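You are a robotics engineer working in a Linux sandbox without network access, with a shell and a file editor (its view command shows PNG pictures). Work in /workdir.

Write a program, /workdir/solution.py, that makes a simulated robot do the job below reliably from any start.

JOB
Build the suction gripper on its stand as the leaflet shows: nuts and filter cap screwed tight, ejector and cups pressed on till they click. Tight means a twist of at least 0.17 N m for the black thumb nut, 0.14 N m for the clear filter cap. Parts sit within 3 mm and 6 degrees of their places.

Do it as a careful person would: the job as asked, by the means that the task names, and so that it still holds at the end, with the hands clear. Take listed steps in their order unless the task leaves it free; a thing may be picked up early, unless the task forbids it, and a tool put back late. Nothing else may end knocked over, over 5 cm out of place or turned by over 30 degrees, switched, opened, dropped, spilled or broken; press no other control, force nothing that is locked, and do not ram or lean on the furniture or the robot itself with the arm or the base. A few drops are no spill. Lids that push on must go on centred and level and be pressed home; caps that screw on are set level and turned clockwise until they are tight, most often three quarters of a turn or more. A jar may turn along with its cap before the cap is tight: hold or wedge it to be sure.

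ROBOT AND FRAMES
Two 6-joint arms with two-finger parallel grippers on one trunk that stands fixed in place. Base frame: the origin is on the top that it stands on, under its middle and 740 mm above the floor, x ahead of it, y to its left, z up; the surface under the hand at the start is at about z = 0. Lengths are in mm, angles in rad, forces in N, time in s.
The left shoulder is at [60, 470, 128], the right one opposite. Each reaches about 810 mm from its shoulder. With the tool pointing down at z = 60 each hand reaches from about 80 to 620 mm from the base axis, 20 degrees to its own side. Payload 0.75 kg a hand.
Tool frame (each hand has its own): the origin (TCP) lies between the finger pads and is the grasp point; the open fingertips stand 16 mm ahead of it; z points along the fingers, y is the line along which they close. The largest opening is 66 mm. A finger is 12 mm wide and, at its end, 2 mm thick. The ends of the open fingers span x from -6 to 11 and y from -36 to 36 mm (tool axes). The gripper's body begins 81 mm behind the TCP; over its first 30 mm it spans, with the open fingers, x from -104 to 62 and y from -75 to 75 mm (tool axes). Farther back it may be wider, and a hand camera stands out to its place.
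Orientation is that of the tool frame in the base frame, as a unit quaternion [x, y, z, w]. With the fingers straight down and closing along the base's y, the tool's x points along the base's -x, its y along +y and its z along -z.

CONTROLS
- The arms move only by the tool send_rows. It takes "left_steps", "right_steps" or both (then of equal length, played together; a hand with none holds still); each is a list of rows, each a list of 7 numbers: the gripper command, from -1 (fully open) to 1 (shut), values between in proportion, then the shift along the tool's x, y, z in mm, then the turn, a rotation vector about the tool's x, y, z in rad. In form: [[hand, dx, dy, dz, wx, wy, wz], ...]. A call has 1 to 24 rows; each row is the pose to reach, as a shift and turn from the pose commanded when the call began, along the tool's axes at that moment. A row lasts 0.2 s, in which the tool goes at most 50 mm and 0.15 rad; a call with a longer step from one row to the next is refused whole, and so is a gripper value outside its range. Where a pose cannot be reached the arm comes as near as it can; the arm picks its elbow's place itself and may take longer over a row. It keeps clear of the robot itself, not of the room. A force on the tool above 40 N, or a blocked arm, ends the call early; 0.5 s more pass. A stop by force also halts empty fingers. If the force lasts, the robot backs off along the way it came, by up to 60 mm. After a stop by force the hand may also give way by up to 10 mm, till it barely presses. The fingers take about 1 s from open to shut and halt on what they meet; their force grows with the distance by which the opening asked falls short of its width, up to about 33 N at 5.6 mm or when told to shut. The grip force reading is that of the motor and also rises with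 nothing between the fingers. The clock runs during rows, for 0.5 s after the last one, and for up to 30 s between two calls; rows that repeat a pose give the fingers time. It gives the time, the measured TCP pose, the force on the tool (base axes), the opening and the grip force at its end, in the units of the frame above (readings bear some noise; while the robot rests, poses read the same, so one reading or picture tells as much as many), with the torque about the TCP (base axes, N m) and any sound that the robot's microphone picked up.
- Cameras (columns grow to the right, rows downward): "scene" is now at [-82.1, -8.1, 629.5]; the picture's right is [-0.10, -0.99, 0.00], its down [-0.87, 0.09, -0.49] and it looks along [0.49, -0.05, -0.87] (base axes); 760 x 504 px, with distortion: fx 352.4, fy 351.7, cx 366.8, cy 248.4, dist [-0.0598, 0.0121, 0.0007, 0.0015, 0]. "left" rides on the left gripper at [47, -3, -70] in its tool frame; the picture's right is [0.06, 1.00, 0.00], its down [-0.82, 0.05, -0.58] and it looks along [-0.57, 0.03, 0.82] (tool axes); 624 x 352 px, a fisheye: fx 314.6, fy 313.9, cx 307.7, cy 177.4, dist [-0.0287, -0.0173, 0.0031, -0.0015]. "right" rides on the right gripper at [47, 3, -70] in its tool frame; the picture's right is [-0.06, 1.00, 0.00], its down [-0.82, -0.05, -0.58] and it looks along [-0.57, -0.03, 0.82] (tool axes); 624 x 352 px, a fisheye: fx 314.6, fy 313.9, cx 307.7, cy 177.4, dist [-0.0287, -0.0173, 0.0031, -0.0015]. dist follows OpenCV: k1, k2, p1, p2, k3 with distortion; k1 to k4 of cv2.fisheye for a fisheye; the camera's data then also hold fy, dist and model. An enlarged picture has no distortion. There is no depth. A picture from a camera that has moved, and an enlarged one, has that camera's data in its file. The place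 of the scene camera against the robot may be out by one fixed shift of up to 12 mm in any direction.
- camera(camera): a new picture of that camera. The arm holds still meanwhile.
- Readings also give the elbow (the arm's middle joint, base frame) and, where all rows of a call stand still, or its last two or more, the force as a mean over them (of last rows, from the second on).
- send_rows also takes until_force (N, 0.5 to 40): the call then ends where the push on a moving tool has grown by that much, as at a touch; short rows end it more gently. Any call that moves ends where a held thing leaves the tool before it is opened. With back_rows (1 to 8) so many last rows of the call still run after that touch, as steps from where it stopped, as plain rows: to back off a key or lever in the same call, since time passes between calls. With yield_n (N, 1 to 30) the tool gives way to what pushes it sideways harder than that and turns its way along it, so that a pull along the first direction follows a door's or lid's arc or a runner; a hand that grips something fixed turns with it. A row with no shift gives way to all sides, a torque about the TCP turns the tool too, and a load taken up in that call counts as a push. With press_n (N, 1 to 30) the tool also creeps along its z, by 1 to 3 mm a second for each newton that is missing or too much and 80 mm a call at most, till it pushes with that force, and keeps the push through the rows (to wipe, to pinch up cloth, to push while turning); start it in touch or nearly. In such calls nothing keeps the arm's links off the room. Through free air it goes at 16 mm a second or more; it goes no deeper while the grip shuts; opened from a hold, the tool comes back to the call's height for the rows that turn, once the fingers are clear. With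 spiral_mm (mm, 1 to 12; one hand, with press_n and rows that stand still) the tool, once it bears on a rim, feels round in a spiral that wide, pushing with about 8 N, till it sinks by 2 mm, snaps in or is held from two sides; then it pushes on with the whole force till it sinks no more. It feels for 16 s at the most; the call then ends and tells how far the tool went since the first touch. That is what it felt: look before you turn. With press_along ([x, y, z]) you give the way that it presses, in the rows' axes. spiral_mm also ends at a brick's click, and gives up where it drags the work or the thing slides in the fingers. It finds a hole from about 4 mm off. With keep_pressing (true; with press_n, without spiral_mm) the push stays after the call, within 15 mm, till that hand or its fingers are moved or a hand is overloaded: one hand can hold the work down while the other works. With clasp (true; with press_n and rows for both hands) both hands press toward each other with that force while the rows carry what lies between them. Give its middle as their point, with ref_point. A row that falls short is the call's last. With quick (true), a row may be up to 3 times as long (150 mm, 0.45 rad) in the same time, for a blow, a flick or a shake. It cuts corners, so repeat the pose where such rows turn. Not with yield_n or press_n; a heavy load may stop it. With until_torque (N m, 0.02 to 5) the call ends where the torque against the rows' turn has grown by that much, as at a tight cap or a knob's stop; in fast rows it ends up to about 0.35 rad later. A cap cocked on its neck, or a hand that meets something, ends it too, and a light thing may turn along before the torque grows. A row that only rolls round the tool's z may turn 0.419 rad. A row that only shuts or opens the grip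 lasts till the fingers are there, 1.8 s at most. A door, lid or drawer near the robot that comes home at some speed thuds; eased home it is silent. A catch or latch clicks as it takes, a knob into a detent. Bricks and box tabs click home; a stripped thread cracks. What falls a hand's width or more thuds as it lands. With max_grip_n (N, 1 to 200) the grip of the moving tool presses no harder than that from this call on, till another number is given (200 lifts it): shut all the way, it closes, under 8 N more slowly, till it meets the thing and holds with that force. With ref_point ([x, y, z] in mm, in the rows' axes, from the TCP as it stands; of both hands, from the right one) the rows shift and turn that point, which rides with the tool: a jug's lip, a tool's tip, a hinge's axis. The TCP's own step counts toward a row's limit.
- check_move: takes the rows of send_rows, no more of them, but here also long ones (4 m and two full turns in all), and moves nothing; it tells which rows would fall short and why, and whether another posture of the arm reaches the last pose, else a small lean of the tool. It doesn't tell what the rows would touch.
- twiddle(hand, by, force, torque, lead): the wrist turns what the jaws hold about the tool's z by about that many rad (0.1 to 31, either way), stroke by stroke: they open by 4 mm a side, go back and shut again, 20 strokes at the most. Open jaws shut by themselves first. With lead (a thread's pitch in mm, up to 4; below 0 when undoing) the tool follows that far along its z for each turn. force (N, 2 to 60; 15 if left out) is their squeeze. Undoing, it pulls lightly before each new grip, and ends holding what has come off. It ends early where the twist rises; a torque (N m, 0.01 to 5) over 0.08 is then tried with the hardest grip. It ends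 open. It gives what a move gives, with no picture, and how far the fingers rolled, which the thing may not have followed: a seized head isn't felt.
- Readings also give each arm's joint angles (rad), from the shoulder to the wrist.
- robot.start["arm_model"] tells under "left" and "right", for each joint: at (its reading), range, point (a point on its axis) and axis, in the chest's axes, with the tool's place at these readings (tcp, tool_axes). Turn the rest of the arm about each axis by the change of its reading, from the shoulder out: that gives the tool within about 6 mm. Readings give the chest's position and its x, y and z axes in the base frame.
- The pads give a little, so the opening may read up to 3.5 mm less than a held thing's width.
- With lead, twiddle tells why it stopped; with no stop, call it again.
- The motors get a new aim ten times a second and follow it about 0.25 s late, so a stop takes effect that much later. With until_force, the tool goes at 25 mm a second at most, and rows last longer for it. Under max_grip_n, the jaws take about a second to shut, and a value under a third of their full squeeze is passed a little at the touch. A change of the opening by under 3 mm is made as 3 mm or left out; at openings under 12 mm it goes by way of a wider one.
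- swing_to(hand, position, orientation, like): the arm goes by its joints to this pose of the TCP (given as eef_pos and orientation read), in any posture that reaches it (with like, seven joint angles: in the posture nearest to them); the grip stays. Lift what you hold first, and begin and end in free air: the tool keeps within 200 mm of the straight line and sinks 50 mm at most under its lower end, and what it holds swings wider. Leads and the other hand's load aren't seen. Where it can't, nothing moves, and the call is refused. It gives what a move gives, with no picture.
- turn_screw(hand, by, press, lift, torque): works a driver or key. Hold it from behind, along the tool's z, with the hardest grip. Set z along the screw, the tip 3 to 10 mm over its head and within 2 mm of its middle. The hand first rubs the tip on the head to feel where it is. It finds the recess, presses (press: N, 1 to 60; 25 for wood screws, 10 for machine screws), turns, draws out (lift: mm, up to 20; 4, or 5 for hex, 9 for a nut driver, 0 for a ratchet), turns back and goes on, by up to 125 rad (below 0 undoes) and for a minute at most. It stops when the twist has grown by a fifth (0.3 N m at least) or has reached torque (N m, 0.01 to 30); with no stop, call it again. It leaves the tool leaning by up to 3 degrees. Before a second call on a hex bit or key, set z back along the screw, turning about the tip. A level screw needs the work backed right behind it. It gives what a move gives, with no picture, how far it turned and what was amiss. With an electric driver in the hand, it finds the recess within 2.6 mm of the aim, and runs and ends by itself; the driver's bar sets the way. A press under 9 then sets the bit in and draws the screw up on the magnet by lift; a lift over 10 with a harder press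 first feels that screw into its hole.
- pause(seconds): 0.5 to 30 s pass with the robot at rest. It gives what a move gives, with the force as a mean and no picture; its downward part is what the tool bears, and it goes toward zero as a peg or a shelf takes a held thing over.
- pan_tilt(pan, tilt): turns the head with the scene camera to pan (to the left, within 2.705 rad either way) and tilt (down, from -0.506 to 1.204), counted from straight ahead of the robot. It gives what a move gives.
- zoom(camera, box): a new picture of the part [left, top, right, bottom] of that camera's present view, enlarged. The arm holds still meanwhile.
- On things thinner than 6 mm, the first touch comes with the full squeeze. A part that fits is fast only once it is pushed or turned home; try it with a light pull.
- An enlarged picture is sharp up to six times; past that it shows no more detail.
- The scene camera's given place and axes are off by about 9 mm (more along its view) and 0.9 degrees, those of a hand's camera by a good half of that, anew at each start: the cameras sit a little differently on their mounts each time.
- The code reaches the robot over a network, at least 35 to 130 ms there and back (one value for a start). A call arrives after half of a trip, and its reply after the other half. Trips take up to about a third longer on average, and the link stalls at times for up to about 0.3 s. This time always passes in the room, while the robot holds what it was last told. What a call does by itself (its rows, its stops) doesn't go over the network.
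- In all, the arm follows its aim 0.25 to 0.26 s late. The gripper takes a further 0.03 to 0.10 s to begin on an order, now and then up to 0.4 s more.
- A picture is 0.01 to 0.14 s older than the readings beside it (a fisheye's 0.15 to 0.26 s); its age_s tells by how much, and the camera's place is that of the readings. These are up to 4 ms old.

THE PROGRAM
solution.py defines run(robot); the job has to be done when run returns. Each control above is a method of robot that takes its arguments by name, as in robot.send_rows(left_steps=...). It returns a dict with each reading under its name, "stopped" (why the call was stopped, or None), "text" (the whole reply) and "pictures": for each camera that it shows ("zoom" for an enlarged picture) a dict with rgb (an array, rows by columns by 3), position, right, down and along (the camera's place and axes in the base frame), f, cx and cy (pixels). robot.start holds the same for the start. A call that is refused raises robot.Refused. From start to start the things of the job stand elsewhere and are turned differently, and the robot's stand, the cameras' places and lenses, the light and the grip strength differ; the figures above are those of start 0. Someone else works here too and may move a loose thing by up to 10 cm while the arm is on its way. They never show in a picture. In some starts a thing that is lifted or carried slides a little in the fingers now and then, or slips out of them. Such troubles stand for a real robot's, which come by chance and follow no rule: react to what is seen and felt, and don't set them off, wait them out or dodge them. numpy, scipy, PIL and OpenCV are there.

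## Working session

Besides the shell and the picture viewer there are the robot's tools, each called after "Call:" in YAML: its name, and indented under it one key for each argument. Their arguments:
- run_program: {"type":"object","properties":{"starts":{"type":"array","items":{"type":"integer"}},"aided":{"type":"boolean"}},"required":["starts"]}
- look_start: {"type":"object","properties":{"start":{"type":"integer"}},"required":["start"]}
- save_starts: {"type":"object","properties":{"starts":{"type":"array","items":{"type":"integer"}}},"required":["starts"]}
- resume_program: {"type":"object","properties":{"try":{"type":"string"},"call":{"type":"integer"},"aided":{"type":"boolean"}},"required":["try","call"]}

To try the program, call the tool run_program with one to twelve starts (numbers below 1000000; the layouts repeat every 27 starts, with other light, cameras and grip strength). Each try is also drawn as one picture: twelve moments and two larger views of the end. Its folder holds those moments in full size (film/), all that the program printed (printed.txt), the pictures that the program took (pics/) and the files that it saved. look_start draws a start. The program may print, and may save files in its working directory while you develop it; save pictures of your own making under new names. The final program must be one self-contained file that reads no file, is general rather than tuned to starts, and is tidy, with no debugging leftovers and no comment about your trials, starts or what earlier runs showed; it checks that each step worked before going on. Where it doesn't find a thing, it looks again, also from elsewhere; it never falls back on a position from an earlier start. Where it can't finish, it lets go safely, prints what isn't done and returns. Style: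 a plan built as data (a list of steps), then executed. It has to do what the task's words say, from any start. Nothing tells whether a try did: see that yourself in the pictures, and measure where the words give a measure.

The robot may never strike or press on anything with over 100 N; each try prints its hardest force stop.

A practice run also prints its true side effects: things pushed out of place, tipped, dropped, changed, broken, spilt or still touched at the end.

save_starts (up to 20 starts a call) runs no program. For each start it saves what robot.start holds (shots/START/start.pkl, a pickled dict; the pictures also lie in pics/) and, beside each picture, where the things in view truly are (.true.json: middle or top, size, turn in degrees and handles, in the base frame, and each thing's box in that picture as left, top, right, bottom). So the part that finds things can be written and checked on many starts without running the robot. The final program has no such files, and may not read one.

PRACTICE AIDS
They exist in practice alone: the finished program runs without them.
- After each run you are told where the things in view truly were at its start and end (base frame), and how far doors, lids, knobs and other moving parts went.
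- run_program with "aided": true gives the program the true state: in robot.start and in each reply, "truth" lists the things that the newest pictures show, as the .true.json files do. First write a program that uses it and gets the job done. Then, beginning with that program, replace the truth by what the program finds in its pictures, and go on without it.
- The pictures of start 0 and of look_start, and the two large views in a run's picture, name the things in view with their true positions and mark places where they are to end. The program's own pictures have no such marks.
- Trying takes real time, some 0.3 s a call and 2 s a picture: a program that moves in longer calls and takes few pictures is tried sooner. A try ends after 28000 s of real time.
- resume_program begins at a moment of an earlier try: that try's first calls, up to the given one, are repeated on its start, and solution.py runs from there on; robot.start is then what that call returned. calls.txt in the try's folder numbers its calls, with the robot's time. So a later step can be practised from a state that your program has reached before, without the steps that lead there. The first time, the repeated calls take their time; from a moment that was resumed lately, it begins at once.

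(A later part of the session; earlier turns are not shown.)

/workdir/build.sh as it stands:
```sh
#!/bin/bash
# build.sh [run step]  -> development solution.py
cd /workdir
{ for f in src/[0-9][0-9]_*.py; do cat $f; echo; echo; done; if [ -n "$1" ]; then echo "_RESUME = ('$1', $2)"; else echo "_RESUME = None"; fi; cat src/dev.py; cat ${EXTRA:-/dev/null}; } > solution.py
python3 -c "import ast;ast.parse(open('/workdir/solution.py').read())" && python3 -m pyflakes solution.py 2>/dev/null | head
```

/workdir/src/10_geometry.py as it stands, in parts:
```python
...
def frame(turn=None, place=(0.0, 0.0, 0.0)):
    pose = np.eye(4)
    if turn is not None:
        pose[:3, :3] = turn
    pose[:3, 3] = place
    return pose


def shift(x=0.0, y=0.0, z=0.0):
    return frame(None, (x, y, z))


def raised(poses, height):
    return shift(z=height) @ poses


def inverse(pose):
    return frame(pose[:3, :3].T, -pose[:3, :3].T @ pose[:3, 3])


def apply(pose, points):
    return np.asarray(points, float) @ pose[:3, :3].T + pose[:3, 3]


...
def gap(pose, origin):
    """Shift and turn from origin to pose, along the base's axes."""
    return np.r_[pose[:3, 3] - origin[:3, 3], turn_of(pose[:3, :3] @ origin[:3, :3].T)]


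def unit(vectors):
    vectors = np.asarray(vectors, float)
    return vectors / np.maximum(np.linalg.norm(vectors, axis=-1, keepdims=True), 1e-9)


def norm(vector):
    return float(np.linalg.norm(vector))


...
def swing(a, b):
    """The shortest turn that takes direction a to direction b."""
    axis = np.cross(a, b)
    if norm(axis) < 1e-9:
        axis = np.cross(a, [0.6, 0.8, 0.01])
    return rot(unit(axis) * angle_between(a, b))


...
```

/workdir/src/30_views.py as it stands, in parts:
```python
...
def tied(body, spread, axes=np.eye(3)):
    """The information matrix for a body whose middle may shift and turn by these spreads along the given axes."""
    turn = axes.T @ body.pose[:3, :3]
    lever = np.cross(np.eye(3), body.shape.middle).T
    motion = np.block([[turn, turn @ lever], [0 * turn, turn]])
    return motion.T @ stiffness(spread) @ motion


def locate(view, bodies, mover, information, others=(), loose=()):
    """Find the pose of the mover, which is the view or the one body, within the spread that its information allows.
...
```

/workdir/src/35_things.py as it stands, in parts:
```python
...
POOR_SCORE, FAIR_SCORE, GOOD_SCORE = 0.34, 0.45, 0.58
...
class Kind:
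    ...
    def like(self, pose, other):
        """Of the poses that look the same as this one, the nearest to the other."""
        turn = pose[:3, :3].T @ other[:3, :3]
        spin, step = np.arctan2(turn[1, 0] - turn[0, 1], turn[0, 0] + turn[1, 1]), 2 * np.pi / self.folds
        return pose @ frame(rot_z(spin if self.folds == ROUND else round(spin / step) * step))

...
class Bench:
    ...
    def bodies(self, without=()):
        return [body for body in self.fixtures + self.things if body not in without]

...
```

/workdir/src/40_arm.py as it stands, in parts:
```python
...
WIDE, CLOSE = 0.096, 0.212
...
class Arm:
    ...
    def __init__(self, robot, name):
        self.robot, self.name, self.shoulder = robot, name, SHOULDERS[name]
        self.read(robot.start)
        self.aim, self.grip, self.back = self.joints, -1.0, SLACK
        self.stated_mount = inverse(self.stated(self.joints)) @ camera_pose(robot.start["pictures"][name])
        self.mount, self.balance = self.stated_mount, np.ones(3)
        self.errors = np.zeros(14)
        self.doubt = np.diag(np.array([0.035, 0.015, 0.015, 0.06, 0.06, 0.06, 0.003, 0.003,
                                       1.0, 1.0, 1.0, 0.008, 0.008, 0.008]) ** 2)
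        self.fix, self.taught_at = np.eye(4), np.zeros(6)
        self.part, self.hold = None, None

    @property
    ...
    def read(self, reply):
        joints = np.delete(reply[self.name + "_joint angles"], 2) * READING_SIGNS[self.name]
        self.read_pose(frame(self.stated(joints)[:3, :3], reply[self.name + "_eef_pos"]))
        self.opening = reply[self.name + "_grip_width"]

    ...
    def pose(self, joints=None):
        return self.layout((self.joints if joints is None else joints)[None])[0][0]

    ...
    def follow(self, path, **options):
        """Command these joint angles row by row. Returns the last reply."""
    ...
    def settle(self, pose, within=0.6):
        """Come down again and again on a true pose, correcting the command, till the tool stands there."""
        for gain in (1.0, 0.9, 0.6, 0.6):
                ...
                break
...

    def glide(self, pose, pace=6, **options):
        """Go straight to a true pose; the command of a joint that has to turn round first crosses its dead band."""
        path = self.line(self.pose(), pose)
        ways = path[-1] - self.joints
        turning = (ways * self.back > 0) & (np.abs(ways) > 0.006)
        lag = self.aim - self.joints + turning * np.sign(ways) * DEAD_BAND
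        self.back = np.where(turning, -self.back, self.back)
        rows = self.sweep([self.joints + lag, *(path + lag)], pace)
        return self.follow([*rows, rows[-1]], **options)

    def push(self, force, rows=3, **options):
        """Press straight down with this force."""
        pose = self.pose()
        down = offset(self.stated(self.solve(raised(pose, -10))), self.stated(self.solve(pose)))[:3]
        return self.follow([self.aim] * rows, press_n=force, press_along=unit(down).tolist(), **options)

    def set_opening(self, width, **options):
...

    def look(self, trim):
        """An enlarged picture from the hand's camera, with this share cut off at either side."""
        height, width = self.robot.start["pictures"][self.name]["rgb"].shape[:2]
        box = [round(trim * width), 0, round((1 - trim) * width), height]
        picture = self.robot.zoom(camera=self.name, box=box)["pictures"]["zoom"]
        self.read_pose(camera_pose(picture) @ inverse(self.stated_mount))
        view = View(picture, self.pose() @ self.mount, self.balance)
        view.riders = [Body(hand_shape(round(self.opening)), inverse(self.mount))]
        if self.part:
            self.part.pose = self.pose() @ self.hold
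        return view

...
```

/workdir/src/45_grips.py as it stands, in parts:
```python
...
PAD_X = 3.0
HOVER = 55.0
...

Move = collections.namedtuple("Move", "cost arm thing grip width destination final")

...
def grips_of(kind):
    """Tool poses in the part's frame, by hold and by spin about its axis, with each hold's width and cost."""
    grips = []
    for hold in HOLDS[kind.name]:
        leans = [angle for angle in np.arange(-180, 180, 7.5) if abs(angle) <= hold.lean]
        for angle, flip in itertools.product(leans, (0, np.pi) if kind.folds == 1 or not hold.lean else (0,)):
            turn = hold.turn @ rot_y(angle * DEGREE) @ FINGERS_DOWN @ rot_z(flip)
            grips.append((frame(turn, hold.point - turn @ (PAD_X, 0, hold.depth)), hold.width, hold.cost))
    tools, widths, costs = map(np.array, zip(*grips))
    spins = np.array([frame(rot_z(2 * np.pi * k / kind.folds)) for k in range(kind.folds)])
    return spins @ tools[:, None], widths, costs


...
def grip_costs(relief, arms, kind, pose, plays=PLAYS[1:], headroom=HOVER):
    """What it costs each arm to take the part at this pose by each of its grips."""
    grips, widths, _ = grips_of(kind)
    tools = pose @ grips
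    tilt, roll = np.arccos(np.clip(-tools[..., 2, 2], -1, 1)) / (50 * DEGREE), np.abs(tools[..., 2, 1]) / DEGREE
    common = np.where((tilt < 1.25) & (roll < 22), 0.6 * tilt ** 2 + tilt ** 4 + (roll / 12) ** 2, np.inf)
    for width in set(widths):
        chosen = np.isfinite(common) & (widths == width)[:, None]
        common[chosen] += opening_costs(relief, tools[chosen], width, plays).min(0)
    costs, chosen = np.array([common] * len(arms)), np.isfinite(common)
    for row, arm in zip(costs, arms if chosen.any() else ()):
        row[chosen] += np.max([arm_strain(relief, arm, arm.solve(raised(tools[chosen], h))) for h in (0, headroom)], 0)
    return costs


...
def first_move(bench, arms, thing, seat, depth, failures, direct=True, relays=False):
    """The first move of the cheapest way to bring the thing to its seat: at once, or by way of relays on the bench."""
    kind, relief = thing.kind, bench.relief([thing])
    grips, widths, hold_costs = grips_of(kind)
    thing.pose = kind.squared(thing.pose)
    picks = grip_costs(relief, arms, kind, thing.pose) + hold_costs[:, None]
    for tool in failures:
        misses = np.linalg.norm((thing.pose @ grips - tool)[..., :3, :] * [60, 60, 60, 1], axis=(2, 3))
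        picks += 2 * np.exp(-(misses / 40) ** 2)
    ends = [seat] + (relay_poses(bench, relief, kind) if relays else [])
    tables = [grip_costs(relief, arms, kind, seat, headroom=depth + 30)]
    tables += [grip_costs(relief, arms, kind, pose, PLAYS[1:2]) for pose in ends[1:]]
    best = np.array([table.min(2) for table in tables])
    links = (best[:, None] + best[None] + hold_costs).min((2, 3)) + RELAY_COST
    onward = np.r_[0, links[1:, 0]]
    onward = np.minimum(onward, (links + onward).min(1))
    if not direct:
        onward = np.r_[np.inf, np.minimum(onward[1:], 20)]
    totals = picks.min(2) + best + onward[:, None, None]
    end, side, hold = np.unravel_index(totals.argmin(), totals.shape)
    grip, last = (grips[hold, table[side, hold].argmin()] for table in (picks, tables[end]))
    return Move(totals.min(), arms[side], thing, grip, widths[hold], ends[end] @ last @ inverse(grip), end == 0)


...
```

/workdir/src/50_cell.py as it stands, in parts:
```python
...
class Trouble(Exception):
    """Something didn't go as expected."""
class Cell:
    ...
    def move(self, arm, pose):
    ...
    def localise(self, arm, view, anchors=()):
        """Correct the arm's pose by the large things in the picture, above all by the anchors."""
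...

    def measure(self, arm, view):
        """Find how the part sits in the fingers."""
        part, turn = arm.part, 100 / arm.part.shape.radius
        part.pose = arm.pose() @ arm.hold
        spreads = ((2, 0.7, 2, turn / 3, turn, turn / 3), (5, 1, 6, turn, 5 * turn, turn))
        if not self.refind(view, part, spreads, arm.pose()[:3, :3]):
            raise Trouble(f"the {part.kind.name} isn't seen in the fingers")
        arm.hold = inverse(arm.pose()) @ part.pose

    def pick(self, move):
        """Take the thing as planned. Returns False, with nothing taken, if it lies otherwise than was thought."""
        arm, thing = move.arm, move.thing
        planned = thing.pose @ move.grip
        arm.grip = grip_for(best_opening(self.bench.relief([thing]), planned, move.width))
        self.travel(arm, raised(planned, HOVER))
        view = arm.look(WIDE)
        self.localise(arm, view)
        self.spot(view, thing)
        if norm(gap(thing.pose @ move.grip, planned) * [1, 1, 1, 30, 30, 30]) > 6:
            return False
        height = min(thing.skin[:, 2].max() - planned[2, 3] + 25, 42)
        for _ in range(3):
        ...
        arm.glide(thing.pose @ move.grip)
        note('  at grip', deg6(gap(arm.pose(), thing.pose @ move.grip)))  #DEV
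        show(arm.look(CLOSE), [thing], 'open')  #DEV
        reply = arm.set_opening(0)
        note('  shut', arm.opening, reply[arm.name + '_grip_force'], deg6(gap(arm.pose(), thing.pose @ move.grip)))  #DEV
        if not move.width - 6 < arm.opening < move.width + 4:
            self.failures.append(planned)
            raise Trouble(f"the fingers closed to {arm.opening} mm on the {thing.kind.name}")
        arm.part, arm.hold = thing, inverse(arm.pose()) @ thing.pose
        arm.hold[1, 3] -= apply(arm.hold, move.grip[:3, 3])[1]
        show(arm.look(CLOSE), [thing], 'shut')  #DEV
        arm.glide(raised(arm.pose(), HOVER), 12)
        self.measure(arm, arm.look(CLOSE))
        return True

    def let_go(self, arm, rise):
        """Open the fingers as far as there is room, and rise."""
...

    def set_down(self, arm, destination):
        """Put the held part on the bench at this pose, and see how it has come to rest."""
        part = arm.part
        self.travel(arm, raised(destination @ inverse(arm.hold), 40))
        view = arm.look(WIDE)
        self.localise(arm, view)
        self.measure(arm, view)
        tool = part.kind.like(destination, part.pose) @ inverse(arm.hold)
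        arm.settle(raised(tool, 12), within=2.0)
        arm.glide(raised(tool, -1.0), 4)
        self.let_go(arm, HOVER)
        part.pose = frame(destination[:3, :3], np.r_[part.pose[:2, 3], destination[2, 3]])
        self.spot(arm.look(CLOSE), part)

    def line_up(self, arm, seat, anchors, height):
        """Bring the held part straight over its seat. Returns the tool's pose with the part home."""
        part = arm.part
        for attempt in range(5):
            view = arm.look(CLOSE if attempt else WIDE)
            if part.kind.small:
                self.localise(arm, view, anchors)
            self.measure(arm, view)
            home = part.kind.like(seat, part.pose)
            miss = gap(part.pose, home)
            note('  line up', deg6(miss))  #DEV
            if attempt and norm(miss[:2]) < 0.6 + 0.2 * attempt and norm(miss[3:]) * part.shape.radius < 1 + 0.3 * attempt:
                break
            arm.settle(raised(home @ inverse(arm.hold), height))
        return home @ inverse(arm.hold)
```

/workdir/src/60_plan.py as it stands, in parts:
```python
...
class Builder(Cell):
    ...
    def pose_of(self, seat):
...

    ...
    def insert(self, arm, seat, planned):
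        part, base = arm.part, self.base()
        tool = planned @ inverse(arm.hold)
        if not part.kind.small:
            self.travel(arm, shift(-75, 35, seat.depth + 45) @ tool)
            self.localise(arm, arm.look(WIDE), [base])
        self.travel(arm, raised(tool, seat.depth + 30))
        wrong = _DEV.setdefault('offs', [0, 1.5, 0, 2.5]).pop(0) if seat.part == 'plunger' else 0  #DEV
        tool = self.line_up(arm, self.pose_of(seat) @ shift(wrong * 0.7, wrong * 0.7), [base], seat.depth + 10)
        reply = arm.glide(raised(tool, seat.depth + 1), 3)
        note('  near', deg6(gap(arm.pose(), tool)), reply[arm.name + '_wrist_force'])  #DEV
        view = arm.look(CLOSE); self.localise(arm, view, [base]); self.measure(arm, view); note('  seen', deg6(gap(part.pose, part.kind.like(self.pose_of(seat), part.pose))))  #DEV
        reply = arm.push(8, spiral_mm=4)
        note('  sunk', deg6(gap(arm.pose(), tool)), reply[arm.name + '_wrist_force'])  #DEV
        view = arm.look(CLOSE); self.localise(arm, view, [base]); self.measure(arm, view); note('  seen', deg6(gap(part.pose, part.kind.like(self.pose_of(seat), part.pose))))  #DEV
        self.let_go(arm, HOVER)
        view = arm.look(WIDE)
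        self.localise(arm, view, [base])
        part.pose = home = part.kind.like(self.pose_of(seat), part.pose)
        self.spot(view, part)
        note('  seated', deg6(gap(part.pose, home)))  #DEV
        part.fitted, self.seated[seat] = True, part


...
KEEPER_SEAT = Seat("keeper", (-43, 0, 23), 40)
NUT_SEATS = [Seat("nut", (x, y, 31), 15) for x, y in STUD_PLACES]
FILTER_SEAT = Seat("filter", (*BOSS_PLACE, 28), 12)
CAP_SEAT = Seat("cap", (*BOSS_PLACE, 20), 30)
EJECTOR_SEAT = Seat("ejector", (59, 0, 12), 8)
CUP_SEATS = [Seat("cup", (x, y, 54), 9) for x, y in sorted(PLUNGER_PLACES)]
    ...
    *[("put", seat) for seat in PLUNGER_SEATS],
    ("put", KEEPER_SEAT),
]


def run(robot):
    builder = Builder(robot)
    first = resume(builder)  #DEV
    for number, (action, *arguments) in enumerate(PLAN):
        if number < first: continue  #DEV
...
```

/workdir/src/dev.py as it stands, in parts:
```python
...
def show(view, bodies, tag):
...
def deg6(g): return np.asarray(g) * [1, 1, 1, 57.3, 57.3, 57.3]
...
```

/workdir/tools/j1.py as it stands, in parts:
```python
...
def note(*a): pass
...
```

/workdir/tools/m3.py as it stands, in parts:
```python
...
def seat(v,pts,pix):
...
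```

```bash
cd /workdir; grep -v "localise\|refind" runs/015_start0/log.txt | cut -c1-260 | head -70; grep -n "press_n" runs/01*/calls.txt | cut -c1-200 | head; head -5 runs/016_start3/calls.txt | cut -c1-200
```

```text
[2 4s c0] down 2mm steps
[3 4s c0]   0.1  -3.2   5.3   0.0  -6.1   0.2 |   0.2 -11.9  18.8   7.0 -18.4  -5.8 | [ 1.4 -0.5 -0.6]
[4 5s c0]  -0.1  -0.2   0.1   0.0  -8.8  -0.1 |   0.3 -12.1  26.3   7.0 -16.6  -5.7 | [2.1 1.1 1.5]
[5 6s c0]   0.1   2.3   4.2  -0.0  -4.6   0.1 |   0.2 -14.9  29.5   7.0 -19.0  -5.8 | [2.1 1.3 1. ]
[6 7s c0]   0.3  -0.5   9.5   0.0  -8.0   0.3 |  -0.1 -14.8  27.3   7.0 -17.9  -6.1 | [1.9 1.2 0.4]
[7 8s c0]  -0.1  -1.0  11.2   0.0 -10.1  -0.0 |  -0.0 -14.0  23.3   7.0 -14.7  -6.1 | [ 1.9  1.1 -0.4]
[8 8s c0]   0.2   1.9  -0.3   0.0  -2.6   0.2 |  -0.3 -16.1  30.6   7.0 -18.9  -6.3 | [2.  1.7 0.7]
[9 9s c0]  -0.2  -0.3  18.2  -0.0 -11.9  -0.2 |  -0.1 -15.9  19.3   7.0 -13.8  -6.1 | [ 1.7  0.6 -2.6]
[10 10s c0]  -0.0  -1.7   9.3  -0.0  -7.6  -2.0 |  -0.0 -14.3  16.8   7.0 -12.9  -4.0 | [ 1.6  0.3 -2.5]
[11 11s c0]   0.3   2.3   3.0   0.0  -5.3   0.3 |  -0.4 -16.6  20.5   7.0 -14.3  -4.4 | [ 1.6  0.8 -2.6]
[12 11s c0]   0.0   1.6  -2.1   0.0   0.5   0.0 |  -0.4 -18.1  29.1   7.0 -21.4  -4.4 | [ 1.7  1.1 -0.8]
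[13 12s c0]   0.0  -2.9  12.1  -0.0 -12.2   0.0 |  -0.4 -15.1  23.5   7.0 -15.8  -4.4 | [ 1.7  1.1 -0.9]
[14 13s c0]  -0.3   1.8  -0.2  -0.0  -0.6  -0.3 |  -0.1 -16.7  30.0   7.0 -21.7  -4.1 | [1.9 1.2 0.2]
[15 14s c0]   0.1   0.2   2.0   0.0  -5.2   0.1 |  -0.2 -16.7  34.3   7.0 -23.0  -4.2 | [2.1 1.8 1.5]
[16 14s c0]   0.3  -2.1  16.7   0.0 -13.6   0.3 |  -0.5 -14.3  23.8   7.0 -15.9  -4.5 | [ 1.7  1.2 -0.4]
[17 15s c0]  -0.2   2.4   2.5  -0.0  -2.9  -0.2 |  -0.3 -16.3  27.3   7.0 -19.4  -4.3 | [ 1.8  1.2 -0.4]
[18 16s c0]  -0.3   1.1   4.7  -0.0  -5.8  -0.3 |  -0.0 -17.0  28.5   7.0 -19.9  -4.0 | [ 2.   1.3 -0.4]
[19 17s c1]   0.3   0.7   9.8   0.0  -8.5   0.3 |  -0.3 -17.2  24.6   7.0 -17.8  -4.3 | [ 1.7  1.  -1.7]
[20 17s c1]  -0.1  -1.6   3.5  -0.0  -5.9  -0.1 |  -0.2 -15.1  26.8   7.0 -18.2  -4.2 | [1.9 1.4 0.1]
[21 18s c1]  -0.3   0.0   9.3  -0.0  -9.3  -0.3 |   0.1 -14.5  23.1   7.0 -15.1  -3.9 | [ 2.   1.2 -0.7]
[22 19s c1]  -0.1   1.2  -0.9   0.0  -1.4  -0.1 |   0.1 -15.1  29.6   7.0 -19.9  -3.8 | [2.2 1.6 0.9]
[22 19s c1] up
[23 20s c1]   0.0  -2.3   6.7  -0.0  -4.4   0.0 |   0.1 -12.8  22.9   7.0 -15.5  -3.9 | [2.  1.1 0.1]
[24 20s c1]   0.1  -0.6   1.3   0.0  -0.8   0.1 |   0.0 -12.9  16.0   7.0  -8.5  -4.0 | [ 1.9  1.  -2. ]
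[25 21s c1]   0.5   1.5  -2.6   0.0   9.1   0.5 |  -0.5 -15.0  12.9   7.0 -11.3  -4.4 | [ 1.2 -0.1 -4. ]
[26 22s c1]  -0.3  -0.3  -1.4  -0.0   7.7  -0.3 |  -0.2 -15.2   8.6   7.0 -12.8  -4.2 | [ 0.9 -1.3 -5.4]
[27 23s c1]  -0.1  -0.2  -2.7  -0.0   3.8  -0.1 |  -0.0 -15.5   5.4   7.0 -10.3  -4.0 | [ 0.9 -1.5 -6.5]
[28 23s c1]  -0.0   1.8 -13.9  -0.0  11.1  -0.1 |   0.0 -17.7  13.4   7.0 -15.0  -4.0 | [ 1.2 -0.8 -5.3]
[29 24s c1]   0.1   0.1  -1.6   0.0   3.4   0.1 |  -0.1 -18.2   8.9   7.0 -12.1  -4.1 | [ 1.  -1.1 -6.9]
[30 25s c1]   0.3  -1.9  -9.4   0.0   9.3   0.3 |  -0.4 -16.6  12.1   7.0 -14.9  -4.4 | [ 0.9 -0.9 -5.1]
[31 26s c1]  -0.0   2.3  -4.3   0.0   6.0  -0.0 |  -0.4 -19.2  10.2   7.0 -14.4  -4.4 | [ 0.8 -1.2 -7. ]
[32 26s c1]  -0.1  -1.7   1.8  -0.1   2.9  -2.1 |  -0.3 -17.6   2.1   7.0 -10.8  -2.3 | [ 0.5 -2.1 -8.6]
[33 27s c1]   0.3   1.4 -11.9   0.0  10.4   0.3 |  -0.6 -19.2   7.5   7.0 -14.7  -2.6 | [ 0.5 -1.7 -7.8]
[34 28s c1]  -0.1  -2.9  -9.0   0.0   5.9  -0.1 |  -0.5 -16.4   9.9   7.0 -14.0  -2.5 | [ 0.8 -1.1 -5.6]
[35 29s c1]   0.2   0.2  -4.4   0.0   4.2  -0.7 |  -0.7 -16.6   7.7   7.0 -11.5  -1.8 | [ 0.7 -1.  -6.4]
[36 30s c1]  -0.2  -1.2 -12.6   0.0  10.8  -0.1 |  -0.6 -15.3  13.5   7.0 -15.6  -1.6 | [ 0.9 -0.7 -4. ]
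[37 30s c1]   0.1   0.8  -3.7  -0.0   5.9   0.1 |  -0.7 -16.0  10.3   7.0 -14.7  -1.7 | [ 0.7 -1.1 -5.3]
[38 31s c1]   0.1  -2.0  -6.5  -2.0   3.5   0.2 |  -0.8 -13.8   9.8   9.0 -11.4  -1.8 | [ 1.2 -0.7 -4.3]
[39 32s c1]   0.2   3.4  -9.0  -0.0   8.6   0.2 |  -1.1 -17.0  11.7   9.0 -13.1  -2.1 | [ 1.1 -0.6 -5.4]
[40 32s c1]   0.5  -0.2  -7.3   0.0   7.5   0.5 |  -1.6 -16.4  11.7   9.0 -13.7  -2.6 | [ 0.8 -0.6 -5.1]
[41 33s c1]  -0.3  -1.3  -5.6  -0.0   6.0  -0.3 |  -1.3 -14.6   9.9   9.0 -12.7  -2.3 | [ 0.9 -0.8 -4.7]
[42 34s c1]   0.2   1.7  -7.9   0.0   7.3   0.2 |  -1.5 -15.8  10.3   9.0 -12.9  -2.5 | [ 0.8 -0.7 -5.2]
[42 34s c1] waist, rolls
[43 35s c1]   0.1   0.5  -1.2   0.0   0.7   0.1 |   1.4 -16.3  11.5  12.0 -13.6   0.4
[44 36s c1]  -0.8  -1.4   2.4   7.0  -1.0   0.2 |   5.2 -14.9   9.1   8.0 -12.6   3.2
[45 36s c1]   4.3   0.6  -2.1   0.0   0.5   5.3 |   3.9 -15.6  11.3  11.0 -13.1   0.9
[46 37s c1]   3.5  -0.2   0.4   4.0  -0.2   2.5 |   3.4 -15.3  10.8  10.0 -12.9   1.4
[47 38s c1]   1.9   1.4  -2.7   3.0   1.4   0.9 |   4.5 -16.7  13.6  10.0 -14.3   3.5
[48 39s c1]   3.9  -1.6   2.5  -0.0  -2.9  -0.1 |   3.6 -15.1  11.1  13.0 -11.4   6.6
[49 39s c1]   0.9   1.0  -1.8   7.0  -2.2   2.0 |   5.6 -16.1  12.9   9.0  -9.2   7.6
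[50 40s c1]   6.7   1.5  -2.3  -0.0   3.8   6.7 |   2.0 -17.6  15.2  12.0 -13.0   4.0
[51 41s c1]   0.6  -0.8   0.8   5.0   0.0   2.6 |   4.4 -16.8  14.4  10.0 -13.0   4.3
[52 42s c1]   4.3  -1.2   1.1  -0.0  -1.9   1.3 |   3.0 -15.6  13.3  13.0 -11.1   6.0
[53 42s c1]   0.4   0.9   0.8   0.0  -6.6   0.4 |  -0.4 -16.5  12.5  10.0  -4.5   2.6
[54 43s c1]   0.2  -1.0   1.1  -1.0   1.9   0.2 |  -3.6 -15.5  11.4   8.0  -6.4  -0.6
[55 44s c1]   0.0   0.0  -0.4   0.0   0.4   0.0 |  -6.6 -15.5  11.8   5.0  -6.7  -3.6
[56 45s c1]  -2.6   2.3  -4.1   0.0   3.8   0.5 |  -7.0 -17.9  15.9   2.0 -10.5  -7.0
[57 45s c1]  -0.3  -1.9   3.7  -9.0  -1.7  -2.3 |  -9.7 -15.9  12.3   8.0  -8.7  -7.7
[58 46s c1]  -6.4   1.2  -2.1   0.0   2.9  -6.4 |  -6.3 -17.1  14.3   5.0 -11.6  -4.3
[59 47s c1]  -2.0   0.3  -0.6   0.0   0.2  -2.0 |  -7.3 -17.4  14.9   2.0 -11.9  -5.4
[60 48s c1]  -1.8  -1.8   2.7  -9.0  -3.0  -3.8 |  -8.5 -15.7  12.2   8.0  -8.9  -4.5
[61 48s c1]  -5.0  -3.1   5.4  -0.0  -4.3  -7.0 |  -6.5 -12.6   6.8   5.0  -4.6  -0.5
[62 49s c1]  -2.8   1.8  -2.8   0.0   1.0  -2.8 |  -6.7 -14.4   9.6   2.0  -5.6  -0.7
[63 50s c1]  -2.0   0.5  -1.5  -8.0   5.0  -2.0 |  -7.8 -14.9  11.1   7.0 -10.6  -1.8
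[64 51s c1]  -4.5  -1.2   1.8   0.0  -1.6  -4.5 |  -6.3 -13.7   9.3   4.0  -9.0  -0.3
[65 52s c1]  -4.3  -0.4   1.4  -0.0  -1.0  -4.3 |  -4.9 -13.3   7.9   1.0  -8.0   1.1
[66 52s c1]   0.1   1.8  -3.3  -9.0   3.6   0.1 |  -8.0 -15.0  11.2   7.0 -11.6  -2.0
[66 52s c1] wait
[67 54s c1]  -0.2   0.2  -0.7  -0.0   0.5  -0.2 |  -7.8 -15.2  11.9   7.0 -12.1  -1.8
[68 55s c1]  -0.4  -0.6   0.7   0.0  -1.1   0.7 |  -7.5 -14.6  11.2   7.0 -11.0  -2.5
1 3.5 s send_rows
2 5.2 s send_rows
3 6.3 s pan_tilt
4 6.3 s zoom
5 6.4 s zoom
```

```bash
cd /workdir; python3 - <<'E'
import re
def sub(f,a,b,n=1):
    s=open(f).read(); assert s.count(a)>=1,(f,a); open(f,'w').write(s.replace(a,b) if n==0 else s.replace(a,b,n))
g='src/45_grips.py'
sub(g,'"cost arm thing grip width destination final"','"cost arm thing hold grip destination final"')
sub(g,'''with each hold's width and cost."""''','''and the hold that each row belongs to."""''')
sub(g,'''turn @ (PAD_X, 0, hold.depth)), hold.width, hold.cost))
    tools, widths, costs = map(np.array, zip(*grips))
''','''turn @ (PAD_X, 0, hold.depth)), hold))
    tools, holds = zip(*grips)
''')
sub(g,'return spins @ tools[:, None], widths, costs','return spins @ np.array(tools)[:, None], holds')
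sub(g,'''    grips, widths, _ = grips_of(kind)
    tools = pose @ grips
''','''    grips, holds = grips_of(kind)
    tools, widths = pose @ grips, np.array([hold.width for hold in holds])
''')
sub(g,'''    grips, widths, hold_costs = grips_of(kind)
''','''    grips, holds = grips_of(kind)
    hold_costs = np.array([hold.cost for hold in holds])
''')
sub(g,'thing, grip, widths[hold], ends[end]','thing, holds[hold], grip, ends[end]')
c='src/50_cell.py'
sub(c,'move.width','move.hold.width',0)
sub('src/60_plan.py','move.width','move.hold.width',0)
sub(c,'''        arm.part, arm.hold = thing, inverse(arm.pose()) @ thing.pose
        arm.hold[1, 3] -= apply(arm.hold, move.grip[:3, 3])[1]
''','''        arm.take(thing, move.hold.point, move.grip[:3, 1])
''')
s=open(c).read()
a=s.index('    def measure('); b=s.index('    def pick(')
s=s[:a]+'''    def measure(self, arm, view):
        """Find how the part sits in the fingers: about as it was taken, or else as it has slipped."""
        part, tool, turn, others = arm.part, arm.pose(), 40 / arm.part.shape.radius, self.bench.bodies()
        fits = []
        for start, spread in ((arm.taken, (1.2, 0.5, 1.2, turn / 2, turn, turn / 2)),
                              (arm.hold, (4, 1, 4, turn, 7 * turn, turn))):
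            part.pose = tool @ start
            result, _ = locate(view, [part], part, tied(part, spread, tool[:3, :3]), others)
            fits.append((result, inverse(tool) @ part.kind.like(part.pose, tool @ start)))
        slipped = fits[1][0] > fits[0][0] + 0.06
        part.score, hold = fits[slipped]
        note('  measure', part.kind.name, [round(f[0], 2) for f in fits], deg6(gap(tool @ fits[0][1], tool @ arm.taken)), deg6(gap(tool @ fits[1][1], tool @ arm.taken)), 'SLIPPED' * slipped, arm.opening)  #DEV
        part.pose = tool @ hold; show(view, [b for b in others if norm(b.middle - part.middle) < 200], 'held')  #DEV
        if part.score < POOR_SCORE:
            raise Trouble(f"the {part.kind.name} isn't seen in the fingers")
        arm.hold, arm.taken, part.pose = hold, hold if slipped else arm.taken, tool @ hold

'''+s[b:]
a=s.index('    def line_up(')
s=s[:a]+'''    def line_up(self, arm, seat, anchors, heights):
        """Bring the held part straight over its seat, at each of these heights in turn."""
        part = arm.part
        for attempt in range(len(heights) + 3):
            view = arm.look(CLOSE if attempt else WIDE)
            if part.kind.small:
                self.localise(arm, view, anchors)
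            self.measure(arm, view)
            home, spare = part.kind.like(seat, part.pose), attempt - len(heights)
            miss = gap(part.pose, home)
            note('  line up', deg6(miss))  #DEV
            if spare >= 0 and norm(miss * np.r_[1, 1, 0, [part.shape.radius / 2] * 3]) < 0.7 + 0.25 * spare:
                break
            arm.settle(raised(home @ inverse(arm.hold), heights[min(attempt, len(heights) - 1)]))
'''
open(c,'w').write(s)
f='src/40_arm.py'
sub(f,'''        self.part, self.hold = None, None
''','''        self.part, self.taken, self.hold = None, None, None
''')
sub(f,'''    def look(self, trim):''','''    def take(self, thing, point, across):
        """Note that the pads have closed on this point of the thing, and have squared it to them."""
        hold = inverse(self.pose()) @ thing.pose
        point, squaring = apply(hold, point), frame(swing(hold[:3, :3] @ across, [0, 1, 0]))
        self.taken = self.hold = shift(point[0], 0, point[2]) @ squaring @ shift(*-point) @ hold
        self.part = thing

    def look(self, trim):''')
sub(f,'''        return self.follow([self.aim] * rows, press_n=force, press_along=unit(down).tolist(), **options)
''','''        lag = self.aim - self.joints
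        reply = self.follow([self.aim] * rows, press_n=force, press_along=unit(down).tolist(), **options)
        self.aim = self.joints + lag * (not reply["stopped"])
        return reply
''')
p='src/60_plan.py'
s=open(p).read()
a=s.index('        wrong = _DEV'); b=s.index('        self.let_go(arm, HOVER)')
s=s[:a]+'''        self.line_up(arm, self.pose_of(seat), [base], (seat.depth + 10, seat.depth + 3.5))
        reply = arm.push(6, rows=6)
        note('  sunk', deg6(gap(arm.pose() @ arm.hold, part.kind.like(self.pose_of(seat), part.pose))), reply[arm.name + '_wrist_force'])  #DEV
        view = arm.look(CLOSE); self.localise(arm, view, [base]); self.measure(arm, view); note('  seen', deg6(gap(part.pose, part.kind.like(self.pose_of(seat), part.pose))))  #DEV
'''+s[b:]
s=s.replace('''    ("put", KEEPER_SEAT),
''','''    ("put", KEEPER_SEAT),
    ("put", NUT_SEATS[0]),
    ("put", NUT_SEATS[1]),
    ("put", FILTER_SEAT),
    ("put", CAP_SEAT),
    ("put", EJECTOR_SEAT),
    *[("put", seat) for seat in CUP_SEATS],
''')
open(p,'w').write(s)
E
grep -n STEP runs/014_start3/log.txt; ./build.sh 014_start3 3
```

```text
1:[0 0s c0] STEP 0 prepare
20:[29 31s c6] STEP 1 clear_stand [Seat(part='plunger', place=(-68.0, 16.0, 8), depth=12), Seat(part='nut', place=(-104.0, 0.0, 31), depth=15), Seat(part='filter', place=(101.0, 0.0, 28), depth=12), Seat(part='cap', place=(101.0, 0.0, 20), depth=30), Seat(part='ejector', place=(59, 0, 12), depth=8), Seat(part='cup', place=(-68.0, -16.0, 54), depth=9)]
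21:[29 31s c6] STEP 2 put Seat(part='manifold', place=(0, 0, 0), depth=15)
48:[56 66s c9] STEP 3 put Seat(part='plunger', place=(-68.0, 16.0, 8), depth=12)
106:[106 145s c13] STEP 4 put Seat(part='plunger', place=(-18.0, 16.0, 8), depth=12)
```

Call:
resume_program:
  try: "014_start3"
  call: 56

```text
start 3: the program ran to its end; ended at 217 s after 84 calls; force stops 0; side effects: none; picture: runs/017_start3/film.png
truly, at the start (base frame, mm): blue manifold middle [75.0, 235.0, 23.0], turned -104.0 degrees; keeper plate middle [227.0, 306.0, 16.0], turned -127.0 degrees; white filter middle [330.0, -162.0, 11.0], turned 82.0 degrees; brass plunger middle [95.0, -42.0, 28.0], turned -163.0 degrees; brass plunger middle [395.0, -219.0, 28.0], turned -71.0 degrees; brass plunger middle [46.0, -66.0, 28.0], turned 167.0 degrees; brass plunger middle [297.0, -463.0, 28.0], turned -155.0 degrees; black thumb nut middle [272.0, -187.0, 8.0], turned -147.0 degrees; black thumb nut middle [382.0, -459.0, 8.0], turned 170.0 degrees; clear filter cap middle [348.0, -21.0, 18.0], turned 131.0 degrees; vacuum ejector middle [84.0, -302.0, 9.0], turned -20.0 degrees; red suction cup middle [130.0, -138.0, 10.0], turned 104.0 degrees; red suction cup middle [286.0, -355.0, 10.0], turned -11.0 degrees; red suction cup middle [187.0, -176.0, 10.0], turned 40.0 degrees; red suction cup middle [333.0, -417.0, 24.0], turned 24.0 degrees; leaflet middle [520.0, 101.0, 133.0], turned -88.0 degrees
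truly, at the end (base frame, mm): blue manifold middle [245.0, -21.0, 51.0], turned -90.0 degrees; keeper plate middle [227.0, 306.0, 16.0], turned -127.0 degrees; white filter middle [330.0, -162.0, 11.0], turned 82.0 degrees; brass plunger middle [261.0, -3.0, 64.0], turned -14.0 degrees; brass plunger middle [261.0, 48.0, 64.0], turned -176.0 degrees; brass plunger middle [46.0, -66.0, 28.0], turned 167.0 degrees; brass plunger middle [393.0, -166.0, 13.0], turned -44.0 degrees; black thumb nut middle [272.0, -187.0, 8.0], turned -147.0 degrees; black thumb nut middle [382.0, -459.0, 8.0], turned 170.0 degrees; clear filter cap middle [348.0, -21.0, 18.0], turned 131.0 degrees; vacuum ejector middle [84.0, -302.0, 9.0], turned -20.0 degrees; red suction cup middle [130.0, -138.0, 10.0], turned 104.0 degrees; red suction cup middle [286.0, -355.0, 10.0], turned -11.0 degrees; red suction cup middle [187.0, -176.0, 10.0], turned 40.0 degrees; red suction cup middle [333.0, -417.0, 24.0], turned 24.0 degrees; fittings holder middle [330.0, -310.0, 7.0], turned -90.0 degrees
sert(move.arm, seat, move.destination)
           ~~~~~~~~~~~^^^^^^^^^^^^^^^^^^^^^^^^^^^^^^^^^^
  File "solution.py", line 1563, in insert
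    self.travel(arm, raised(tool, seat.depth + 30))
    ~~~~~~~~~~~^^^^^^^^^^^^^^^^^^^^^^^^^^^^^^^^^^^^
  File "solution.py", line 1308, in travel
    self.move(arm, pose)
    ~~~~~~~~~^^^^^^^^^^^
  File "solution.py", line 1318, in move
    raise Trouble(f"the {arm.name} arm fell short: {reply['stopped']}")
<run_path>.Trouble: the right arm fell short: stopped in row 15 (right hand): the held thing left the tool; the commanded pose is now the measured one
```

```bash
cd /workdir; grep -v "localise" runs/017_start3/log.txt | cut -c1-220 | head -90
```

```text
[56 0s c0] STEP 3 put Seat(part='plunger', place=(-68.0, 16.0, 8), depth=12)
[56 0s c1]  plan right 0.41 [ 394. -218.   27.] final w 9.60 tilts [0, 0]
[57 72s c2]   move left cost 0.99 [380. 430. 250.] [-1.2  5.6  2.8 -0.3 -0.   0.4]
[58 76s c2]   move right cost 0.48 [ 396. -217.   97.] [-0.1  2.2  2.5  0.4 -0.3 -0.2]
[59 76s c2]   refind plunger [0.56] [ 1.5 -1.6 -0.3  0.4 -0.5  0. ]
[60 78s c2]    settle [-0.3  0.5 -0.2 -0.  -0.  -0.2]
[61 78s c2]   refind plunger [0.68] [-0.  -0.8 -0.5 -0.1  0.3  0. ]
[62 80s c2]   at grip [ 0.6 -0.5  0.7 -0.6  0.3  0.1]
[64 82s c2]   shut 8.80 32.10 [ 0.3 -1.5 -0.3 -0.4  0.3  0.2]
[67 84s c2]   measure plunger [0.64, 0.64] [-0.2 -0.4  1.3 -0.5  0.  -0. ] [-0.3 -0.4  1.4 -0.5 -0.1 -0. ]  8.80
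[68 89s c2]   move right cost 1.98 [261.  45. 119.] [-0.4  1.8 -1.7 -0.  -0.4 -0.3]
[69 89s c3]   measure plunger [0.6, 0.6] [-0.3 -0.2  0.4  0.2  0.4 -0. ] [-0.3 -0.2  0.7 -0.1  0.4 -0. ]  8.80
[69 89s c3]   line up [-3.8  3.1 42.9 -0.3 -0.3  0. ]
[70 91s c3]    settle [ 0.1  0.2  2.4 -0.  -0.   0.2]
[71 94s c3]    settle [-0.4 -1.5 -2.9 -0.4 -0.1  0.1]
[72 96s c3]    settle [ 0.1 -1.1 -2.4 -0.5  0.2 -0.2]
[73 98s c3]    settle [ 0.1  1.2  3.4  0.7  0.  -0. ]
[74 98s c3]   measure plunger [0.58, 0.58] [-0.2  0.3  1.3  0.2  0.2  0. ] [-0.2  0.3  1.3  0.1  0.2  0. ]  8.60
[74 98s c3]   line up [-0.4  2.1 25.2  0.4  0.  -0. ]
[75 101s c3]    settle [ 1.2  0.1 -1.5 -0.3 -0.3 -0. ]
[76 103s c3]    settle [-0.4 -0.9 -1.7  0.   0.1  0. ]
[77 106s c3]    settle [ 0.5  0.5  1.3  0.1  0.  -0.3]
[78 108s c3]    settle [-0.8 -0.6 -1.5 -0.3 -0.1  0.2]
[79 108s c3]   measure plunger [0.55, 0.55] [-0.1  0.4  1.4  0.2  0.  -0. ] [-0.1  0.4  1.6  0.  -0.   0. ]  8.60
[79 108s c3]   line up [-1.6 -0.3 13.9 -0.3 -0.1  0. ]
[80 111s c3]    settle [ 0.9 -0.7 -0.2  0.2  0.1 -0. ]
[81 113s c3]    settle [ 0.5  0.  -1.  -0.3  0.  -0.2]
[82 116s c3]    settle [ 0.3  1.5  3.6  0.6 -0.2 -0.1]
[83 118s c3]    settle [-0.3 -0.4 -1.4 -0.3  0.2  0.1]
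[84 118s c4]   measure plunger [0.56, 0.56] [-0.1  0.4  1.5  0.  -0.  -0. ] [-0.1  0.4  1.6 -0.  -0.   0. ]  8.60
[84 118s c4]   line up [-1.  -0.7 14.  -0.4  0.3  0. ]
[85 121s c4]    settle [-0.3  1.1 -0.3 -0.  -0.4 -0. ]
[86 123s c4]    settle [0.8 0.2 2.5 0.4 0.  0. ]
[87 125s c4]    settle [ 0.1 -0.4  1.7 -0.   0.1 -0. ]
[88 128s c4]    settle [-0.4  0.6 -0.1 -0.1 -0.1  0. ]
[89 128s c4]   measure plunger [0.57, 0.57] [-0.1  0.4  1.4  0.1 -0.  -0. ] [-0.1  0.5  1.6  0.1 -0.  -0. ]  8.60
[89 128s c4]   line up [-0.8  0.3 15.7  0.1  0.  -0. ]
[90 130s c4]   sunk [ 0.9  0.4  0.7  0.2 -0.1 -0.1] [-0.2, 0.5, 10.8]
[91 130s c4]   measure plunger [0.58, 0.58] [-0.2  0.2  1.3 -0.   0.2  0. ] [-0.2  0.3  1.5 -0.1  0.2  0. ]  8.60
[91 130s c4]   seen [ 0.2  0.1 -0.2 -0.   0.1  0. ]
[94 134s c4]   refind plunger [0.53] [ 0.2 -0.2 -0.4  0.2  0.2 -0. ]
[94 134s c4]   seated [ 0.1 -0.1 -0.4  0.2  0.2 -0. ]
[94 134s c4] STEP 4 put Seat(part='plunger', place=(-18.0, 16.0, 8), depth=12)
[94 134s c5]  plan left 0.43 [ 94. -42.  27.] final w 9.60 tilts [7, 7]
[95 140s c5]   move right cost 1.86 [ 380. -400.  250.] [-1.9  2.1 -0.8  0.5 -0.3  0.1]
[96 145s c5]   move left cost 1.17 [ 98. -42.  97.] [ 0.4  1.6 -1.5  0.2 -0.5  0.4]
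[97 145s c5]   refind plunger [0.6] [-0.5 -0.1 -0.3 -0.2 -0.1 -0. ]
[98 148s c5]    settle [-0.3 -0.1  1.  -0.2 -0.1  0. ]
[99 148s c6]   refind plunger [0.57] [ 0.3 -0.1 -0.2  0.3  0.2  0. ]
[100 150s c6]   at grip [-1.8  0.2  0.3  0.1  0.3 -0.2]
[102 152s c6]   shut 8.60 31.80 [-2.1  1.1 -1.9  0.5  0.3 -0.3]
[105 154s c6]   measure plunger [0.61, 0.36] [ 1.1  0.4 -0.1  0.6 -0.   0. ] [  6.5  -1.8  -6.8  -0.7 -21.   -0.3]  8.60
[107 162s c6]   move left cost 3.15 [260.  -2. 118.] [ 0.6  2.1 -0.   0.2 -0.3  0. ]
[108 162s c6]   measure plunger [0.59, 0.59] [-1.1  0.5 -1.3 -0.3 -0.3 -0. ] [-1.3  0.6 -2.3 -0.6 -0.7 -0. ]  8.60
[108 162s c6]   line up [ 1.9  2.8 42.2  0.5 -1.  -0. ]
[109 165s c6]    settle [-0.6 -0.3 -0.9 -0.2 -0.1  0.1]
[110 167s c6]    settle [ 0.1  0.2  0.5  0.1  0.1 -0.3]
[111 167s c7]   measure plunger [0.56, 0.56] [-1.1  0.3 -0.6 -0.4 -0.1 -0. ] [-1.1  0.4 -0.8 -0.4 -0.1 -0. ]  8.60
[111 167s c7]   line up [ 0.2  1.  22.6  0.3 -0.1 -0. ]
[112 170s c7]    settle [ 0.2 -1.6  1.  -0.3  0.1  0. ]
[113 172s c7]    settle [-0.9  1.3 -2.5  0.4  0.2  0. ]
[114 175s c7]    settle [-0.3 -0.6  2.  -0.4 -0.2 -0. ]
[115 177s c7]    settle [ 0.1 -0.2  0.1 -0.2  0.1  0. ]
[116 177s c7]   measure plunger [0.57, 0.57] [-1.2  0.3 -0.5 -0.4  0.2  0. ] [-1.3  0.3 -0.7 -0.4  0.2 -0. ]  8.60
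[116 177s c7]   line up [ 1.2  0.6 16.   0.1 -0.1 -0. ]
[117 180s c7]    settle [-0.4 -0.7 -0.5  0.   0.1  0. ]
[118 182s c7]    settle [-0.2  0.5 -0.3  0.1 -0.1  0.2]
[119 182s c7]   measure plunger [0.55, 0.55] [-1.1  0.5 -0.6 -0.2 -0.  -0. ] [-1.1  0.4 -0.8 -0.3 -0.1 -0. ]  8.60
[119 182s c7]   line up [ 0.8  1.2 16.2  0.3 -0.4 -0. ]
[120 185s c7]    settle [-1.1 -0.9  1.1 -0.4  0.2  0. ]
[121 187s c7]    settle [ 0.1 -0.3 -0.3  0.2  0.1  0.1]
[122 187s c8]   measure plunger [0.56, 0.56] [-1.1  0.5 -0.5 -0.1  0.1  0. ] [-1.2  0.5 -0.6 -0.2 -0.   0. ]  8.60
[122 187s c8]   line up [ 0.5  0.3 13.7  0.5  0.1 -0. ]
[123 189s c8]   sunk [-0.6 -1.5  0.9  0.   0.1 -0. ] [-1.7, 2.0, 9.3]
[124 189s c8]   measure plunger [0.52, 0.53] [-0.9  0.6  0.5  0.5  0.6  0. ] [-1.   0.5 -0.4 -0.1 -0.1 -0. ]  8.60
[124 189s c8]   seen [-0.1  0.1  1.1  1.1  0.5 -0. ]
[127 194s c8]   refind plunger [0.52] [-0.4 -0.1 -0.6  0.1  0.3  0. ]
[127 194s c8]   seated [-0.6 -0.  -0.6  0.1  0.3  0. ]
[127 194s c8] STEP 5 put Seat(part='plunger', place=(-68.0, -16.0, 8), depth=12)
[127 194s c8]  plan right 0.46 [ 296. -462.   27.] final w 9.60 tilts [7, 7]
[129 202s c9]   move left cost 2.10 [380. 430. 250.] [-0.2  1.6 -0.4  0.3  0.  -0.1]
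[130 205s c9]   move right cost 0.63 [ 299. -462.   97.] [-0.4  3.4 -1.3  0.4 -0.3  0.1]
[131 205s c9]   refind plunger [0.56] [-1.1 -4.1 -0.2  0.3  0.1  0. ]
[132 207s c9]    settle [-0.1  0.4 -0.7  0.2  0.  -0.2]
[133 207s c9]   refind plunger [0.58] [ 0.  -0.1 -0.4  0.4  0.5  0. ]
[134 210s c9]   at grip [ 1.   0.2  0.7 -0.1  0.1  0.1]
[136 211s c9]   shut 8.60 31.20 [ 1.1  0.2  0.3 -0.1  0.2  0.1]
[139 213s c9]   measure plunger [0.67, 0.67] [ 0.4 -0.2  0.5 -0.3  0.1  0. ] [ 0.4 -0.1  0.6 -0.3  0.   0. ]  8.60
[140 217s c9] STOPPED send_rows stopped in row 15 (right hand): the held thing left the tool; the commanded pose is now the measured one
[140 217s c9] TEXT send_rows heard: thud / stopped in row 15 (right hand): the held thing left the tool; the commanded pose is now the measured one
```

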